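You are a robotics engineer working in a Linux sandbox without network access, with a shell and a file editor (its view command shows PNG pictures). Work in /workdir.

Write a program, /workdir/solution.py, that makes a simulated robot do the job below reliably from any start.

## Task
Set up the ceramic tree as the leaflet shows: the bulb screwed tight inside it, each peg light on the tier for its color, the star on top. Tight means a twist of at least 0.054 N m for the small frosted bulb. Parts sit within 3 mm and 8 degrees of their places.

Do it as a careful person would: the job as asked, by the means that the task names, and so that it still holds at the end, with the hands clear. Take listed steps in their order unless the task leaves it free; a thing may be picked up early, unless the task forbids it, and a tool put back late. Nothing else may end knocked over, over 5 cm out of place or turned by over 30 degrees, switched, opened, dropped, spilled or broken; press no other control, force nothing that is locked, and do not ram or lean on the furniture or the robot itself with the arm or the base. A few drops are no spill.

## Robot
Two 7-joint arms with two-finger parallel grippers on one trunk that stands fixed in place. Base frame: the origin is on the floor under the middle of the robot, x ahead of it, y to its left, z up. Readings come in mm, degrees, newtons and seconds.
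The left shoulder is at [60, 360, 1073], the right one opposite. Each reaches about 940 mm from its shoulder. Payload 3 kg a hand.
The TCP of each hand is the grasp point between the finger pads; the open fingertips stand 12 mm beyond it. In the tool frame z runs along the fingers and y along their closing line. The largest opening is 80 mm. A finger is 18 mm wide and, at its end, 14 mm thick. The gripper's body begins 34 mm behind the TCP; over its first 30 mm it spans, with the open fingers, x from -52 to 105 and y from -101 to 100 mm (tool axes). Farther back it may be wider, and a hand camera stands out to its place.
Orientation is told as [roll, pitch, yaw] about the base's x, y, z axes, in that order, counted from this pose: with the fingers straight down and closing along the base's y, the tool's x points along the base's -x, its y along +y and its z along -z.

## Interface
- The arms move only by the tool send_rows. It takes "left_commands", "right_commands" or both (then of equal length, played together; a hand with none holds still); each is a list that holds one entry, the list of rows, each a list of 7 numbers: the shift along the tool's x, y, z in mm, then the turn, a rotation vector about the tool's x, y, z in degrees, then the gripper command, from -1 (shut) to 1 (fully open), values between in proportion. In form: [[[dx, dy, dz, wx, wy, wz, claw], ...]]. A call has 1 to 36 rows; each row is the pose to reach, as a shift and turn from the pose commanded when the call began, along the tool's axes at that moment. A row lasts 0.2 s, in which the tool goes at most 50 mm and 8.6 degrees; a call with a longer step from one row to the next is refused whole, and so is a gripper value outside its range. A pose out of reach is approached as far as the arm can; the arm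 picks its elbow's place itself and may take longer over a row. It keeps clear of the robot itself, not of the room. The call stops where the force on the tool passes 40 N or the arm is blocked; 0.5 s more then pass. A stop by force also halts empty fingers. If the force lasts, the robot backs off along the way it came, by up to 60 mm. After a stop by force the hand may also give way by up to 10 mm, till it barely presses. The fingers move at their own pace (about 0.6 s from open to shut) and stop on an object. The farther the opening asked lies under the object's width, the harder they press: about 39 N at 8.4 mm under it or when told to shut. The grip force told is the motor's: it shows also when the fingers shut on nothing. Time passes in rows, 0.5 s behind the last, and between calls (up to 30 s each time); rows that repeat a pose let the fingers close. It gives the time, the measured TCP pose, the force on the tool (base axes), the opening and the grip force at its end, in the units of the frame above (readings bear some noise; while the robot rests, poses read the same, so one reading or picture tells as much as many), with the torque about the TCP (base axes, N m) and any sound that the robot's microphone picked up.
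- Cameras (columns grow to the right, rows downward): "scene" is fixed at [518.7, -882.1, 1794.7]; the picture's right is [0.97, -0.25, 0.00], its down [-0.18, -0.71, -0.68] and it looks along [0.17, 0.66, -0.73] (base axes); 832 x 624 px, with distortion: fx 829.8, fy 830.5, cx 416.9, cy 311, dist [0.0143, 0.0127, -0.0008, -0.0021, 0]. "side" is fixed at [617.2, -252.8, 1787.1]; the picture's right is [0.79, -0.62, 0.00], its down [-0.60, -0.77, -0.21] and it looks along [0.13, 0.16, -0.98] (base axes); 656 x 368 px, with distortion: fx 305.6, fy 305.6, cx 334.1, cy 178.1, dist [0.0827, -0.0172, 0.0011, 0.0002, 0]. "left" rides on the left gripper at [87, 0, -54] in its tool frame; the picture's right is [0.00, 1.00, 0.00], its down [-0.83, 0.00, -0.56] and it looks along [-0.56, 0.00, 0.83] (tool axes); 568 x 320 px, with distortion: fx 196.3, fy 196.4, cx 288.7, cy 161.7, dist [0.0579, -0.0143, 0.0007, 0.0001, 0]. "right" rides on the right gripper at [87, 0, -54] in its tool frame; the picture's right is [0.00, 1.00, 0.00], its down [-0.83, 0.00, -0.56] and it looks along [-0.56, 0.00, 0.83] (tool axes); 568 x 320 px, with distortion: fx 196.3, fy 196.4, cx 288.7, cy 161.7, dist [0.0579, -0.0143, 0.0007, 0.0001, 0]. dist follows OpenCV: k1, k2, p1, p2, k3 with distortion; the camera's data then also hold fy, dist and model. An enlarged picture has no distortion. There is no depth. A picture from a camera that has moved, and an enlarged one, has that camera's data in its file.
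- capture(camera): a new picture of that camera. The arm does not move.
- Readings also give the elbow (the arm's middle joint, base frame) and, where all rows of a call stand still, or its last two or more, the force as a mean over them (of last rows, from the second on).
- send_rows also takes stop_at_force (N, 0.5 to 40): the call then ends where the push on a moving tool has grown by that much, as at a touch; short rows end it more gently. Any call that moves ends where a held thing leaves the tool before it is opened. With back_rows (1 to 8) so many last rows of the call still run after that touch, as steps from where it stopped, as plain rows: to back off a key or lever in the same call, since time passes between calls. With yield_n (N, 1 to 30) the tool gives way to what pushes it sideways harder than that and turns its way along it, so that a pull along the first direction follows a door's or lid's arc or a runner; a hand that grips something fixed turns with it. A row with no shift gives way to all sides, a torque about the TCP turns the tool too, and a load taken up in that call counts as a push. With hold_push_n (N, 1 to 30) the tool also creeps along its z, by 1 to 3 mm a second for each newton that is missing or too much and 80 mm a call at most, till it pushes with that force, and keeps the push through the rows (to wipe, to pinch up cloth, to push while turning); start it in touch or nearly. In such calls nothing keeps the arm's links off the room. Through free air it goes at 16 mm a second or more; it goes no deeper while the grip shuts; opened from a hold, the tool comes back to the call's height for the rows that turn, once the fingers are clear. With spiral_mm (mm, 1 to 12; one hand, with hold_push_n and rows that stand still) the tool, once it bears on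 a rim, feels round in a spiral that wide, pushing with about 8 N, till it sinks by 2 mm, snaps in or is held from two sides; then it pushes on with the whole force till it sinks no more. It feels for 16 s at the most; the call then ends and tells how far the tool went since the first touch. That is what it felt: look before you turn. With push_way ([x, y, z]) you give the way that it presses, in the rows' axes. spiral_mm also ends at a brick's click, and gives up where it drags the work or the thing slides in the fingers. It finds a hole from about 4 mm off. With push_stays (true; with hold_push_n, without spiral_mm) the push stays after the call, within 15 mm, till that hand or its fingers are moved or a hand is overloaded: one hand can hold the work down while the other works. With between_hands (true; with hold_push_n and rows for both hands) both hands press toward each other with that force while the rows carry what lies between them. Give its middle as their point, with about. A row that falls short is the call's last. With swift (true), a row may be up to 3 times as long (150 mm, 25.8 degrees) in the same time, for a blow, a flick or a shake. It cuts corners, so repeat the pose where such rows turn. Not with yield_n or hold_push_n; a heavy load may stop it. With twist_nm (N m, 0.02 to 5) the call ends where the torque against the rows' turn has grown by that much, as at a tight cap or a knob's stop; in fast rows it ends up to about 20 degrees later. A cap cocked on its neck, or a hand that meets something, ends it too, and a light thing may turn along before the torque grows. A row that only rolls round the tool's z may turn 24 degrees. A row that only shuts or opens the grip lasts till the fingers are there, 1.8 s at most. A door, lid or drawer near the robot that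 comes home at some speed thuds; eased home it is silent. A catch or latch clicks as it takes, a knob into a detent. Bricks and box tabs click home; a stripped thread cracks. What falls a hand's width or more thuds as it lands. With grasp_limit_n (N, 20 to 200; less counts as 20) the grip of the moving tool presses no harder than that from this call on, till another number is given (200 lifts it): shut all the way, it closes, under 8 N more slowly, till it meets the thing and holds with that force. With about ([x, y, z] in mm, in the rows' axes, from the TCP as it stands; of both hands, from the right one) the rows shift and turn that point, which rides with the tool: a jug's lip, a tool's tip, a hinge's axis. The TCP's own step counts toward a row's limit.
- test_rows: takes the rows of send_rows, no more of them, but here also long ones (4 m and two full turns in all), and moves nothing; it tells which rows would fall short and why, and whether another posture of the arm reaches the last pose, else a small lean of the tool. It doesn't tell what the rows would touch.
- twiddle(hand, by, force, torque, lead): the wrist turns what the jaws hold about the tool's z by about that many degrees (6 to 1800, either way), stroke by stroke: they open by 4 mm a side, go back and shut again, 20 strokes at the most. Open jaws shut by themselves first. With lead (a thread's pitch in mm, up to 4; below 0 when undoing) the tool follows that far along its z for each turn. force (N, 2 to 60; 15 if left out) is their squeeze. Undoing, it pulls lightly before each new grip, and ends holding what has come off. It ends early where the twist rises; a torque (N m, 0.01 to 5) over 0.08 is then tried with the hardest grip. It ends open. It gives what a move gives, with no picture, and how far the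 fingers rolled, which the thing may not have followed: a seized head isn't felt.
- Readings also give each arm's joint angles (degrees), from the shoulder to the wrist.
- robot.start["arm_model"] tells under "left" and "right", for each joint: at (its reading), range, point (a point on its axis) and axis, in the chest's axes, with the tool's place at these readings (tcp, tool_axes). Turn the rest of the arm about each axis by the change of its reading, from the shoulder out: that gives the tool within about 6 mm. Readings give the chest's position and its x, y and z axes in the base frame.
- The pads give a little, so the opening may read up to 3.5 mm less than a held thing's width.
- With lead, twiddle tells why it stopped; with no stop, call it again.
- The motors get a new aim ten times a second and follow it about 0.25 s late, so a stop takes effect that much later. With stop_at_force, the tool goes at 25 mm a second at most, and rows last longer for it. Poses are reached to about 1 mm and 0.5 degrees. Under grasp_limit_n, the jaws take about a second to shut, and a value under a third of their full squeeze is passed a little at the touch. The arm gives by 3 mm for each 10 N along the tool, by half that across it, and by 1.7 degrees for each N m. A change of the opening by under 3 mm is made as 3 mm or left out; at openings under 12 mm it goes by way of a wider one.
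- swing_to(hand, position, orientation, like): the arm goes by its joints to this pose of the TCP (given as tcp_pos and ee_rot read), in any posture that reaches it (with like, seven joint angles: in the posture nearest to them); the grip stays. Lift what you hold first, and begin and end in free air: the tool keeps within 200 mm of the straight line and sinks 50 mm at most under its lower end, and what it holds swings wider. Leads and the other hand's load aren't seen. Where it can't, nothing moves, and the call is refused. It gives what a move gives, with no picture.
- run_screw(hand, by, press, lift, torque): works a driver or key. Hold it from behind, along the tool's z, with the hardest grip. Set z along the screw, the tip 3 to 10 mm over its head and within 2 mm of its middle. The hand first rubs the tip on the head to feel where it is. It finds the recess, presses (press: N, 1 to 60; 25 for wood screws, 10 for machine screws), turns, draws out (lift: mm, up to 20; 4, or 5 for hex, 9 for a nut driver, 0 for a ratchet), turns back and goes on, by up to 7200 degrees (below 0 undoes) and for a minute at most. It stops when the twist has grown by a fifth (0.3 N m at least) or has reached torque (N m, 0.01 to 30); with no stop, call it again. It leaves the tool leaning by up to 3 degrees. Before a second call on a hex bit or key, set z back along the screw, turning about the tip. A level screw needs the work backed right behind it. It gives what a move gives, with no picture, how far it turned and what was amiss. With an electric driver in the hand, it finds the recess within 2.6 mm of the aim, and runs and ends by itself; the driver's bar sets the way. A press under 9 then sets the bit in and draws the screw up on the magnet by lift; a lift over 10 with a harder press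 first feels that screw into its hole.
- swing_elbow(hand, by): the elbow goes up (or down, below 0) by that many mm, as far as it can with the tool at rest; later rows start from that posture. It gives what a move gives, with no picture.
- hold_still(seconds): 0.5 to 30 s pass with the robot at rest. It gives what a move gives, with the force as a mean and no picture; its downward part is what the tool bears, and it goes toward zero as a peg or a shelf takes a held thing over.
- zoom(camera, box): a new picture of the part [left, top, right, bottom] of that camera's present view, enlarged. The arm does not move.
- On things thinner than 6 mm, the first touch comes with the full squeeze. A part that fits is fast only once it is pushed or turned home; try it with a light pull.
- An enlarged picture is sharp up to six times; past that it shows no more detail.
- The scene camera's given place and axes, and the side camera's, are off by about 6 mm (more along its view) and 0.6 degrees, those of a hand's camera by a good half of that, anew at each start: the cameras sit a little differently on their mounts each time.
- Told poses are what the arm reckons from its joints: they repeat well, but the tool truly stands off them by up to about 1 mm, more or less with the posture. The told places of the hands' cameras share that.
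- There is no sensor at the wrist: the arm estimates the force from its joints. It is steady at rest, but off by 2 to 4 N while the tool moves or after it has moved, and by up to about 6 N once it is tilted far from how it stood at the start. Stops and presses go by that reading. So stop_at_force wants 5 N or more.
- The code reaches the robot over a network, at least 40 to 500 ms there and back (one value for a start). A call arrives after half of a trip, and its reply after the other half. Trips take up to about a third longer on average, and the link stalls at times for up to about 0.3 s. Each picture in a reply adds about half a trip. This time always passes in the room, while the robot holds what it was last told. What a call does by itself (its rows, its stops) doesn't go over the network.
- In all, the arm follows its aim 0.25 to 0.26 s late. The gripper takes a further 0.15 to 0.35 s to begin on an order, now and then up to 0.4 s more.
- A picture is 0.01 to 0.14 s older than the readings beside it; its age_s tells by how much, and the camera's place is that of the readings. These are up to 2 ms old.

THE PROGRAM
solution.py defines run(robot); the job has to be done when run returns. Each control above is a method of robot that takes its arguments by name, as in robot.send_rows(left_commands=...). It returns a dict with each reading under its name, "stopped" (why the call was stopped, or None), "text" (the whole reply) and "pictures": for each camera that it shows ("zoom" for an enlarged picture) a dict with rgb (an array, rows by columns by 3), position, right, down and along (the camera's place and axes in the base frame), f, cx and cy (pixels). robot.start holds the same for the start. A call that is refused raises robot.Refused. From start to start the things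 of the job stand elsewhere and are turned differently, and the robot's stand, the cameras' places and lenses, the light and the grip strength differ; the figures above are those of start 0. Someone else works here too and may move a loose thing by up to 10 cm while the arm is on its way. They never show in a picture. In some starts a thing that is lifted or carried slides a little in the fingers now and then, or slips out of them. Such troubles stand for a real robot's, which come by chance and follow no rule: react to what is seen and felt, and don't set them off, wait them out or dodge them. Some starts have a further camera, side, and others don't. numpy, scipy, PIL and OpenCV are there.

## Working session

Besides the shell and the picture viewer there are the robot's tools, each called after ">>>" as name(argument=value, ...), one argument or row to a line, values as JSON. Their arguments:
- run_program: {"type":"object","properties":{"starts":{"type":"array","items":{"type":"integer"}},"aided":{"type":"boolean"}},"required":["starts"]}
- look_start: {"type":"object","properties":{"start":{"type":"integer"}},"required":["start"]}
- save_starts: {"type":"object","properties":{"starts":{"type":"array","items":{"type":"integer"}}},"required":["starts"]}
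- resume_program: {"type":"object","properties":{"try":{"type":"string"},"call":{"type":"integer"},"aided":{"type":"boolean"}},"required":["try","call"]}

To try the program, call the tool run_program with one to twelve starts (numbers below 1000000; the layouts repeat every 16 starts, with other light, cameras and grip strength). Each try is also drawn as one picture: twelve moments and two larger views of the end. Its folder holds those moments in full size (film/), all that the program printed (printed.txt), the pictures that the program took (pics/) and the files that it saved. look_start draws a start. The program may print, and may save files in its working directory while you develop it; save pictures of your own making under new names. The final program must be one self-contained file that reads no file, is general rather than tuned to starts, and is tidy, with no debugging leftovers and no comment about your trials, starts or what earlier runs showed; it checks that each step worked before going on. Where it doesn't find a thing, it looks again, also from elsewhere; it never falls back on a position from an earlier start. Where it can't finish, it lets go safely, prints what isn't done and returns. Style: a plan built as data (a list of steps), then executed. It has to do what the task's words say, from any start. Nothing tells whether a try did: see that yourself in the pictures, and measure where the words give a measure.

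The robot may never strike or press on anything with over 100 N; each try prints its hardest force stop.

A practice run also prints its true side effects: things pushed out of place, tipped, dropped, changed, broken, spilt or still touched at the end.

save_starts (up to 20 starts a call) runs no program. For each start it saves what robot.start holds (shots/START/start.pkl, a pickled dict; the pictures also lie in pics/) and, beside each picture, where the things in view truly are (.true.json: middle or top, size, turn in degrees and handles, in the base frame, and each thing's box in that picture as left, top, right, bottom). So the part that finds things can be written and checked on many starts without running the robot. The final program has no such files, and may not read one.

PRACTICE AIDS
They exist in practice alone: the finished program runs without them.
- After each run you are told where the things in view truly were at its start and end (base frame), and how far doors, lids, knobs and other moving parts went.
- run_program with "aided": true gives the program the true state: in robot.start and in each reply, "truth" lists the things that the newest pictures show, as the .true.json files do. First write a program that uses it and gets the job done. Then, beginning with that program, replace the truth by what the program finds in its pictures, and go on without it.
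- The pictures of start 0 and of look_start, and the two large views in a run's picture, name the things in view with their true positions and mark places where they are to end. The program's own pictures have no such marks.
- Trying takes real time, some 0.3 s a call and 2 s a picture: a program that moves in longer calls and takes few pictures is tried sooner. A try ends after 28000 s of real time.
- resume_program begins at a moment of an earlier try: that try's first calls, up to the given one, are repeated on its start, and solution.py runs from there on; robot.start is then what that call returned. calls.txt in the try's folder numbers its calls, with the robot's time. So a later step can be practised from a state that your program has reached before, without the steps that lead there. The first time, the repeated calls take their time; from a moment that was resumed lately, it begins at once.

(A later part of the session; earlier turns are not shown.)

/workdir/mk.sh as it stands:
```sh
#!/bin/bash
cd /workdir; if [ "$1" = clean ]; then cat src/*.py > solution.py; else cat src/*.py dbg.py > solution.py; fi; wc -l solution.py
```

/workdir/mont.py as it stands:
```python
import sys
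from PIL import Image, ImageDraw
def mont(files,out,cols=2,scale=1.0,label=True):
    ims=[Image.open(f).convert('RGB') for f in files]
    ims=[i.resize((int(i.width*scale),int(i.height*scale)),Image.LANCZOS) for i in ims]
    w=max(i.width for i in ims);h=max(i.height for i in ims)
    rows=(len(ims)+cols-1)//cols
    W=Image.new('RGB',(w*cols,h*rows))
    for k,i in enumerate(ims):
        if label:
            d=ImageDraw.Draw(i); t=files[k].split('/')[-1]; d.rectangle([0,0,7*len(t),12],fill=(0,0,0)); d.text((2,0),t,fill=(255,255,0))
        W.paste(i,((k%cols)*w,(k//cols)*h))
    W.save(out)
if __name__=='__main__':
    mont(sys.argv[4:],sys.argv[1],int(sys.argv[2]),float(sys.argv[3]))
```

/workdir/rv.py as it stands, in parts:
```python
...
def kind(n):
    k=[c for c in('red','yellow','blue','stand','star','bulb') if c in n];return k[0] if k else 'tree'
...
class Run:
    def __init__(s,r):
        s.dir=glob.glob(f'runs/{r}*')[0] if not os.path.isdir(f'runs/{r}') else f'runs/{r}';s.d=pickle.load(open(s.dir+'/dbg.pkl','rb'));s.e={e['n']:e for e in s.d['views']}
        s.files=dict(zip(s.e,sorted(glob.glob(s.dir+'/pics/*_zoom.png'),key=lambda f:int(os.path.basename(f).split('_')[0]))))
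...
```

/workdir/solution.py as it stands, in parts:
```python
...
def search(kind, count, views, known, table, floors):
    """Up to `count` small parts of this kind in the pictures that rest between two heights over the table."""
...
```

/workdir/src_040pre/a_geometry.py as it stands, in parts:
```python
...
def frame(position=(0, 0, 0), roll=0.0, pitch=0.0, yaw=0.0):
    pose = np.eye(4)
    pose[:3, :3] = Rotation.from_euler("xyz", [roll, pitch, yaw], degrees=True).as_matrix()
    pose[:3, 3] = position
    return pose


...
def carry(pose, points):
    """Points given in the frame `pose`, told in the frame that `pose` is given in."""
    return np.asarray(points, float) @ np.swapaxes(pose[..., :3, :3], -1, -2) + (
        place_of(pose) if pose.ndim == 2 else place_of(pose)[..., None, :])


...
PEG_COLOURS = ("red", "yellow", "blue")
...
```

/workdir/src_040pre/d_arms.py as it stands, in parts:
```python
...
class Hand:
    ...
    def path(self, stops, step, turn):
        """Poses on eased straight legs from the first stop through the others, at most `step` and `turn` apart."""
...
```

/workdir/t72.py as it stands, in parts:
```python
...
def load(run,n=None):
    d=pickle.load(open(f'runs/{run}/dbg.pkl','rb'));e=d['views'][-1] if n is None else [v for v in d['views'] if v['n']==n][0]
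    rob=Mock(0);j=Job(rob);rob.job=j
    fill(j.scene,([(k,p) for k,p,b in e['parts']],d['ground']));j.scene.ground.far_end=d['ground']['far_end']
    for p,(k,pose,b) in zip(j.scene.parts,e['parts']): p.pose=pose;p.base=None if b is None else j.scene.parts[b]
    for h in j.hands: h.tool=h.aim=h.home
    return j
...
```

View /workdir/runs/040_start5023/film.png

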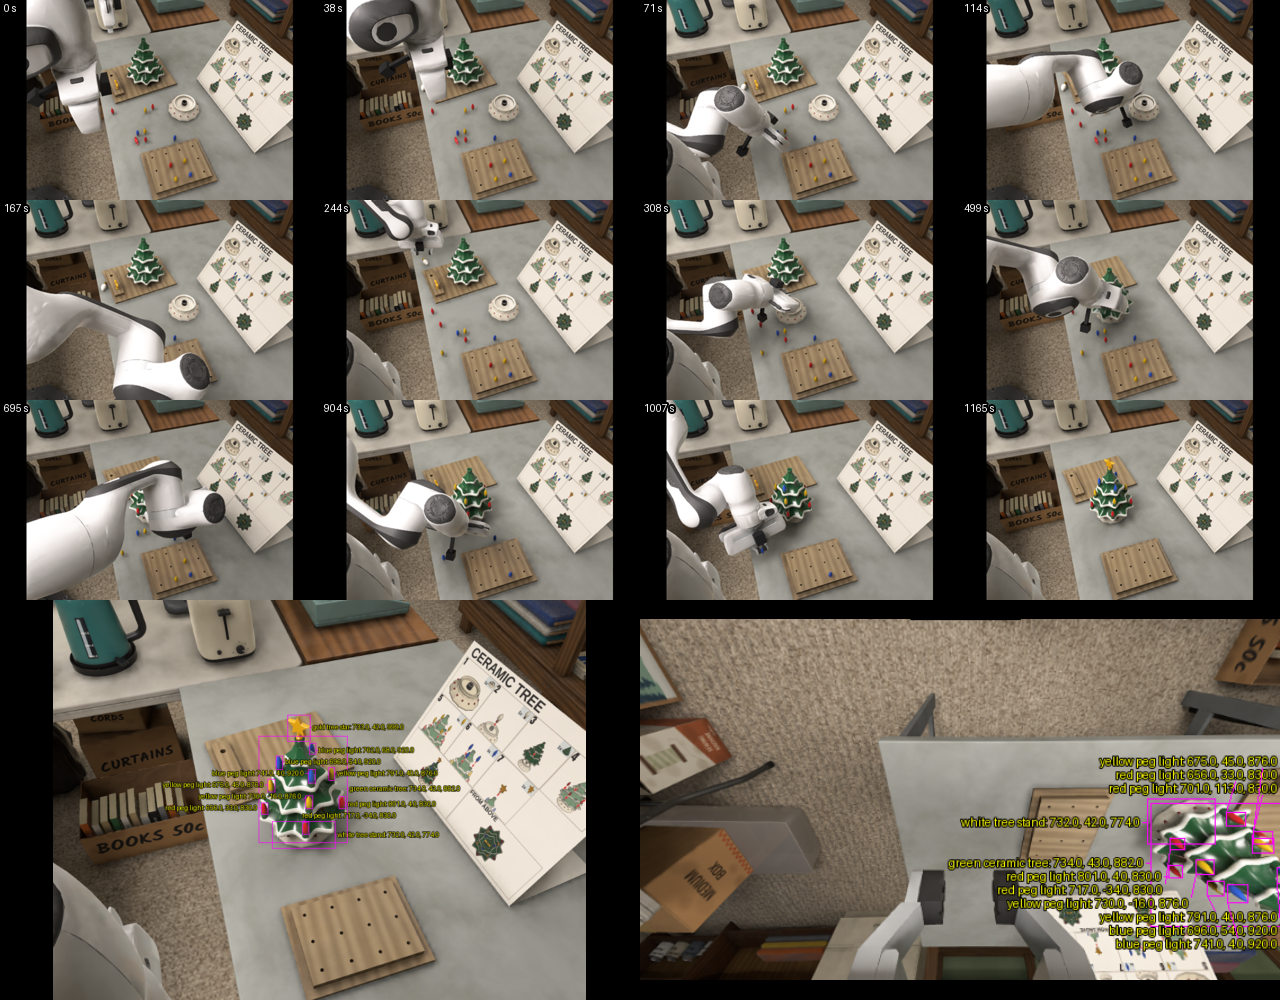

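```bash
cd /workdir && ls runs/040_start5023; cat > t85.py <<'E'
from rv import *
rows=[]
for d in sorted(glob.glob('runs/0[34][0-9]_*')):
    if not os.path.exists(d+'/dbg.pkl'): continue
    D=pickle.load(open(d+'/dbg.pkl','rb'))
    T={}
    for e in D['views'][-4:]:
        if e.get('truth') and len(e['truth'])>=len(T): T=e['truth']
    if not T: continue
    g=lambda k:[t for t in T if kind(t['name'])==k]
    if not(g('tree') and g('stand') and g('star')) or g('star')[0]['centre'][2]<990: continue
    tr,st=g('tree')[0],g('stand')[0]
    off=norm(np.subtract(tr['centre'],st['centre'])[:2])
    pe=[t for t in T if kind(t['name']) in PEG_COLOURS]
    R={'red':[], 'yellow':[], 'blue':[]}
    for t in pe: R[kind(t['name'])].append(norm(np.subtract(t['centre'],tr['centre'])[:2]))
    rows.append((off,os.path.basename(d),tr.get('tilt'),max(t.get('tilt',0) for t in pe),g('star')[0].get('tilt'),[(round(min(v),1),round(max(v),1)) for v in R.values() if v]))
for r in sorted(rows,reverse=True)[:60]: print('%.1f'%r[0],*r[1:5],str(r[5]).replace('np.float64',''))
print(len(rows),T[0])
E
python3 t85.py
```

```text
calls.txt
dbg.pkl
dbg.txt
film
film.png
pics
printed.txt
solution.py
3.2 038_start5011 0 0 0 [((76.3), (79.3)), ((56.3), (59.4)), ((37.7), (40.2))]
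3.2 033_start4009 0 0 0 [((76.3), (79.4)), ((56.2), (58.9)), ((37.1), (39.8))]
3.0 033_start4005 0 0 0 [((76.0), (79.3)), ((56.6), (58.7)), ((38.0), (39.7))]
3.0 033_start4003 0 0 0 [((76.7), (79.3)), ((55.9), (59.6)), ((37.7), (40.0))]
2.8 036_start4013 0 0 0 [((76.5), (79.4)), ((56.6), (58.9)), ((36.7), (40.0))]
2.2 040_start5023 0 0 0 [((77.2), (78.9)), ((57.0), (59.1)), ((37.5), (39.6))]
2.2 039_start5018 0 0 0 [((77.0), (79.1)), ((56.6), (58.5)), ((37.8), (40.2))]
2.2 039_start5011 0 0 0 [((76.2), (79.5)), ((56.6), (59.7)), ((37.1), (40.8))]
2.2 033_start4004 0 0 0 [((77.3), (79.2)), ((57.1), (58.8)), ((37.7), (39.6))]
2.2 033_start4000 0 0 0 [((76.4), (78.9)), ((56.4), (59.2)), ((38.1), (39.8))]
2.2 030_start3024 0 0 0 [((76.4), (79.1)), ((57.0), (59.0)), ((38.2), (40.0))]
2.2 030_start3023 0 0 0 [((77.4), (79.0)), ((56.9), (58.7)), ((38.0), (39.4))]
2.0 040_start5018 0 0 0 [((76.4), (79.1)), ((57.0), (59.0)), ((38.2), (39.3))]
2.0 039_start5024 0 0 0 [((76.9), (79.2)), ((56.8), (59.4)), ((37.7), (39.4))]
2.0 033_start4002 0 0 0 [((76.4), (79.3)), ((57.0), (58.9)), ((38.2), (39.8))]
1.4 040_start5017 0 0 0 [((77.1), (79.0)), ((57.3), (58.8)), ((38.1), (39.7))]
1.4 040_start5011 0 0 0 [((76.0), (79.6)), ((56.4), (59.6)), ((37.7), (40.0))]
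1.4 039_start5017 0 0 0 [((76.7), (79.3)), ((56.6), (59.9)), ((36.7), (40.2))]
1.4 039_start5016 0 0 0 [((77.0), (79.0)), ((56.6), (58.7)), ((38.6), (39.6))]
1.4 039_start5012 0 0 0 [((76.2), (79.6)), ((56.7), (58.9)), ((37.1), (40.2))]
1.4 034_start4001 0 0 0 [((76.9), (79.4)), ((56.9), (59.4)), ((37.9), (40.2))]
1.4 033_start4014 0 0 0 [((77.2), (78.9)), ((56.7), (58.3)), ((38.1), (40.2))]
1.4 033_start4008 0 0 0 [((77.2), (78.6)), ((57.0), (59.1)), ((37.5), (39.8))]
1.4 030_start3030 0 0 0 [((77.0), (79.2)), ((57.0), (58.2)), ((38.9), (40.0))]
1.4 030_start3012 0 0 0 [((77.3), (78.9)), ((56.7), (58.3)), ((38.1), (39.4))]
1.0 039_start5015 0 0 0 [((76.5), (79.4)), ((56.8), (59.9)), ((36.7), (39.8))]
1.0 039_start5014 0 0 0 [((76.9), (79.1)), ((56.9), (58.7)), ((37.4), (39.6))]
1.0 039_start5013 0 0 0 [((77.0), (79.1)), ((56.6), (59.4)), ((38.0), (39.4))]
1.0 033_start4015 0 0 0 [((76.5), (79.6)), ((57.0), (59.2)), ((38.5), (40.0))]
1.0 032_start3017 0 0 0 [((76.2), (79.5)), ((56.6), (58.9)), ((37.1), (39.4))]
1.0 030_start3033 0 0 0 [((77.0), (79.1)), ((57.3), (58.7)), ((37.0), (40.0))]
1.0 030_start3031 0 0 0 [((76.8), (79.2)), ((56.3), (59.4)), ((37.8), (40.3))]
1.0 030_start3029 0 0 0 [((77.1), (78.8)), ((56.4), (59.2)), ((38.1), (39.6))]
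1.0 030_start3026 0 0 0 [((76.4), (78.6)), ((57.0), (59.0)), ((38.2), (39.8))]
1.0 030_start3025 0 0 0 [((76.4), (79.4)), ((57.0), (59.0)), ((38.2), (39.8))]
1.0 030_start3013 0 0 0 [((77.1), (79.6)), ((56.6), (58.8)), ((37.1), (39.8))]
0.0 033_start4012 0 0 0 [((76.6), (79.1)), ((56.8), (59.5)), ((38.3), (39.8))]
37 {'name': 'white tree stand', 'centre': [732.0, 42.0, 774.0], 'size': [132.0, 132.0, 48.0], 'yaw': 102.0, 'tilt': 0, 'foot_top_z': [750.0, 798.0]}
```

```bash
cd /workdir && cat > t85.py <<'E'
from rv import *
rows=[]
for d in sorted(glob.glob('runs/0[34][0-9]_*')):
    if not os.path.exists(d+'/dbg.pkl'): continue
    D=pickle.load(open(d+'/dbg.pkl','rb'))
    T={}
    for e in D['views'][-4:]:
        if e.get('truth') and len(e['truth'])>=len(T): T=e['truth']
    if not T: continue
    g=lambda k:[t for t in T if kind(t['name'])==k]
    if not(g('tree') and g('stand') and g('star')) or g('star')[0]['centre'][2]<990: continue
    tr,st=g('tree')[0],g('stand')[0]
    pe=[t for t in T if kind(t['name']) in (*PEG_COLOURS,'star')]
    if len(pe)<13: continue
    ax=np.mean([t['centre'][:2] for t in pe],axis=0)
    s=np.mean([st['centre'][:2]]+[b['centre'][:2] for b in g('bulb')],axis=0)
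    loc=carry(frame(yaw=-tr['yaw']),np.r_[np.subtract(tr['centre'][:2],ax),0])[:2]
    rows.append((norm(ax-s),os.path.basename(d),ax-s,loc,tr['size']))
for r in sorted(rows,key=lambda r:-r[0]): print('%.1f'%r[0],*r[1:])
print(np.mean([r[3] for r in rows],axis=0))
E
python3 t85.py
```

```text
1.8 039_start5017 [ 1.7 -0.5] [ 0.4 -1.6] [172.0, 166.0, 197.0]
1.8 030_start3033 [-1.4 -1.1] [-0.4 -1.1] [172.0, 166.0, 197.0]
1.7 033_start4005 [1.7 0. ] [ 0.  -1.3] [172.0, 166.0, 197.0]
1.6 034_start4001 [ 1.6 -0.2] [ 0.3 -1.3] [172.0, 166.0, 197.0]
1.5 033_start4009 [-1.5  0.5] [-0.4 -1.6] [172.0, 166.0, 197.0]
1.5 039_start5014 [ 1.1 -1. ] [ 0.3 -1. ] [172.0, 166.0, 197.0]
1.5 038_start5011 [1.5 0.2] [-0.1 -1.8] [172.0, 166.0, 197.0]
1.4 033_start4003 [ 1.4 -0.2] [-0.5 -1.6] [172.0, 166.0, 197.0]
1.3 030_start3023 [-1.2  0.7] [ 0.2 -0.9] [172.0, 166.0, 197.0]
1.3 033_start4012 [-1.3 -0.1] [-0.4 -1.3] [172.0, 166.0, 197.0]
1.2 036_start4013 [0.4 1.2] [-0.  -1.8] [172.0, 166.0, 197.0]
1.2 040_start5018 [ 1.1 -0.5] [-0.3 -1. ] [172.0, 166.0, 197.0]
1.2 030_start3031 [ 0.5 -1.1] [ 0.5 -1.1] [172.0, 166.0, 197.0]
1.1 039_start5018 [1.1 0.3] [-0.  -1.2] [172.0, 166.0, 197.0]
1.1 040_start5023 [1.1 0.2] [ 0.  -1.3] [172.0, 166.0, 197.0]
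1.1 030_start3024 [1.1 0. ] [ 0.1 -1.4] [172.0, 166.0, 197.0]
1.1 039_start5012 [ 0.5 -0.9] [-0.  -1.5] [172.0, 166.0, 197.0]
1.0 033_start4004 [-0.8  0.7] [-0.1 -1.3] [172.0, 166.0, 197.0]
1.0 039_start5011 [ 0.9 -0.2] [ 0.2 -1.8] [172.0, 166.0, 197.0]
0.9 030_start3012 [0.  0.9] [-0.2 -1. ] [172.0, 166.0, 197.0]
0.9 040_start5017 [ 0.  -0.9] [ 0.1 -1. ] [172.0, 166.0, 197.0]
0.9 033_start4000 [ 0.2 -0.8] [ 0.5 -1.3] [172.0, 166.0, 197.0]
0.9 030_start3029 [ 0.4 -0.8] [-0.4 -0.9] [172.0, 166.0, 197.0]
0.8 033_start4014 [0.8 0. ] [ 0.1 -1. ] [172.0, 166.0, 197.0]
0.8 039_start5015 [-0.7 -0.5] [ 0.1 -1.6] [172.0, 166.0, 197.0]
0.8 033_start4002 [ 0.2 -0.8] [-0.1 -1.2] [172.0, 166.0, 197.0]
0.8 030_start3026 [0.8 0.2] [-0.  -1.1] [172.0, 166.0, 197.0]
0.7 039_start5024 [ 0.7 -0.2] [-0.5 -1.2] [172.0, 166.0, 197.0]
0.7 040_start5011 [ 0.3 -0.6] [-0.1 -1.8] [172.0, 166.0, 197.0]
0.6 033_start4015 [ 0.6 -0.1] [-0.6 -1.1] [172.0, 166.0, 197.0]
0.6 030_start3025 [0.  0.6] [ 0.3 -1.1] [172.0, 166.0, 197.0]
0.6 030_start3030 [0.5 0.4] [ 0.3 -0.8] [172.0, 166.0, 197.0]
0.5 033_start4008 [0.1 0.5] [-0.3 -1. ] [172.0, 166.0, 197.0]
0.5 039_start5016 [ 0.5 -0.1] [-0.1 -1.1] [172.0, 166.0, 197.0]
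0.5 032_start3017 [0.5 0. ] [-0.1 -1.5] [172.0, 166.0, 197.0]
0.4 030_start3013 [ 0.1 -0.4] [ 0.1 -1.4] [172.0, 166.0, 197.0]
0.4 039_start5013 [ 0.4 -0.1] [ 0.4 -1.1] [172.0, 166.0, 197.0]
[-0.  -1.3]
```

```bash
cd /workdir && cp -r src src_040 && ./mk.sh clean && python3 - <<'E'
import ast,re,collections
s=open('solution.py').read();t=ast.parse(s)
print('long lines',[i+1 for i,l in enumerate(s.split('\n')) if len(l)>120])
print('prints',s.count('print('),'open',len(re.findall(r'\bopen\(',s)),'truth',s.count('truth'))
names=collections.Counter(re.findall(r'[A-Za-z_]\w*',s))
D=set()
for n in ast.walk(t):
    if isinstance(n,(ast.FunctionDef,ast.ClassDef)): D.add(n.name)
    if isinstance(n,ast.Name) and isinstance(n.ctx,ast.Store): D.add(n.id)
    if isinstance(n,ast.Attribute) and isinstance(n.ctx,ast.Store): D.add(n.attr)
    if isinstance(n,ast.alias): D.add(n.asname or n.name)
    if isinstance(n,ast.arg): D.add(n.arg)
print('used once',[d for d in D if names[d]<2])
print([l for l in s.split('\n') if re.search(r'trial|debug|TODO|start \d|earlier run|practice',l,re.I)])
E
sed -n 1,182p solution.py
```

```text
2361 solution.py
long lines []
prints 2 open 0 truth 0
used once []
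[]
"""Sets up the ceramic tree: bulb into the stand, tree on the stand, peg lights by colour, star on top.

Everything is found with the two hand cameras.  Lengths are in mm, angles in degrees, poses are 4 x 4 matrices.
"""
import itertools
from contextlib import contextmanager, suppress
from dataclasses import dataclass, replace

import cv2
import numpy as np
from numpy.linalg import inv, norm
from scipy import ndimage
from scipy.spatial import cKDTree
from scipy.spatial.distance import cdist
from scipy.spatial.transform import Rotation


# ------------------------------------------------------------------------------------------------ geometry

UP = np.array([0.0, 0.0, 1.0])
FINGERS_DOWN = np.diag([-1.0, 1.0, -1.0, 1.0])


def frame(position=(0, 0, 0), roll=0.0, pitch=0.0, yaw=0.0):
    pose = np.eye(4)
    pose[:3, :3] = Rotation.from_euler("xyz", [roll, pitch, yaw], degrees=True).as_matrix()
    pose[:3, 3] = position
    return pose


def tool_frame(position, orientation=(0, 0, 0)):
    """The tool pose for a position and an orientation as the robot tells them."""
    return frame(position, *orientation) @ FINGERS_DOWN


def orientation_of(tool):
    return Rotation.from_matrix((tool @ FINGERS_DOWN)[..., :3, :3]).as_euler("xyz", degrees=True)


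def place_of(pose):
    return pose[..., :3, 3]


def axis_of(pose):
    return pose[..., :3, 2]


def tilt_of(pose):
    return np.degrees(np.arccos(np.clip(pose[..., 2, 2], -1, 1)))


def yaw_of(pose):
    return bearing(pose[..., :3, 0])


def bearing(vector):
    return np.degrees(np.arctan2(vector[..., 1], vector[..., 0]))


def wrapped(angle, period=360.0):
    return (angle + period / 2) % period - period / 2


def unit(vectors):
    return vectors / np.maximum(norm(vectors, axis=-1, keepdims=True), 1e-9)


def carry(pose, points):
    """Points given in the frame `pose`, told in the frame that `pose` is given in."""
    return np.asarray(points, float) @ np.swapaxes(pose[..., :3, :3], -1, -2) + (
        place_of(pose) if pose.ndim == 2 else place_of(pose)[..., None, :])


def shifted(pose, offset):
    pose = pose.copy()
    pose[..., :3, 3] += offset
    return pose


def backed(tools, back=0.0, rise=0.0, out=0.0):
    """Tool poses drawn back along the fingers, raised, and drawn out by the level part of a way along the fingers."""
    return shifted(tools, rise * UP - axis_of(tools) * [back + out, back + out, back])


def apart(poses, pose):
    """How far poses are from another one: in mm and in degrees."""
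    cosine = (np.sum(poses[..., :3, :3] * pose[:3, :3], axis=(-1, -2)) - 1) / 2
    return norm(place_of(poses) - place_of(pose), axis=-1), np.degrees(np.arccos(np.clip(cosine, -1, 1)))


def blend(pose, other, share):
    """The pose that lies this share of the way to the other one."""
    step = inv(pose) @ other
    step[:3, :3] = Rotation.from_rotvec(share * Rotation.from_matrix(step[:3, :3]).as_rotvec()).as_matrix()
    step[:3, 3] *= share
    return pose @ step


def elevation(vector):
    return np.degrees(np.arcsin(unit(vector)[..., 2]))


def lattice(*spans):
    """All points of a grid; each span is (half width, step)."""
    return np.array(list(itertools.product(*(np.arange(-half, half + 0.01, step) for half, step in spans))))


SPINS = np.array([frame(yaw=angle) for angle in range(0, 360, 15)])


def ring(radius, height, count, phase=0.0):
    angles = np.radians(phase + np.arange(count) * 360 / count)
    return np.c_[radius * np.cos(angles), radius * np.sin(angles), np.full(count, float(height))]


def lathe(*profile):
    """The points of a round piece with the given (height, radius) profile."""
    return np.vstack([ring(radius, height, 24) for height, radius in profile])


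def block(low, high):
    return np.array(list(itertools.product(*zip(low, high))), float)


def balls_at(points, radius):
    points = np.atleast_2d(points)
    return np.c_[points, np.broadcast_to(radius, len(points))]


def ball_ring(radius, height, size):
    return balls_at(ring(radius, height, int(np.ceil(2 * np.pi * radius / size))), size)


def lowest_point(poses, balls):
    return np.min(carry(poses, balls[:, :3])[..., 2] - balls[:, 3], axis=-1)


def ball_row(*profile):
    return np.array([[0, 0, height, radius] for height, radius in profile], float)


# ------------------------------------------------------------------------------------------------ the kit

@dataclass
class Shape:
    """A part in its own frame: the origin is at its foot, z runs up its axis."""
    pieces: list    # (colour, points of a convex piece): what it looks like
    cores: list     # (colour, balls inside it): what to search for
    balls: np.ndarray   # balls that fill it: what to keep clear of
    middle: float   # the height of its thickest place
    lookalikes: tuple = ()      # turns after which it looks much the same from afar


@dataclass
class Tier:
    """A white star-shaped rim of the tree with the holes that stand on its tips."""
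    colour: str
    holes: int
    tips: int
    phase: float
    tip_radius: float
    notch_radius: float
    height: float
    hole_radius: float
    hole_height: float

    def rim(self, angles):
        """The line where the green glaze meets the white rim."""
        from_tip = np.abs(wrapped(angles - self.phase, 360 / self.tips)) * self.tips / 180
        share = np.interp(from_tip, np.linspace(0, 1, 6), [1, 0.78, 0.49, 0.232, 0.058, 0])
        radius = self.notch_radius + share * (self.tip_radius - self.notch_radius)
        turn = np.radians(angles)
        return np.c_[radius * np.cos(turn), radius * np.sin(turn), np.full(len(turn), self.height)]

    def mouths(self):
        return ring(self.hole_radius, self.hole_height, self.holes, self.phase)


TIERS = [
    Tier("red", 5, 10, 54, 83.6, 66.9, 28.4, 78.2, 38.4),
    Tier("yellow", 4, 8, 45, 63.7, 50.9, 74.3, 58.0, 84.1),
    Tier("blue", 3, 6, 30, 44.8, 35.7, 118.2, 39.1, 128.0),
```

```bash
cd /workdir && cp solution.py tmp/sol_041_clean.py && ls runs | grep -c "start60"
```

```text
0
```

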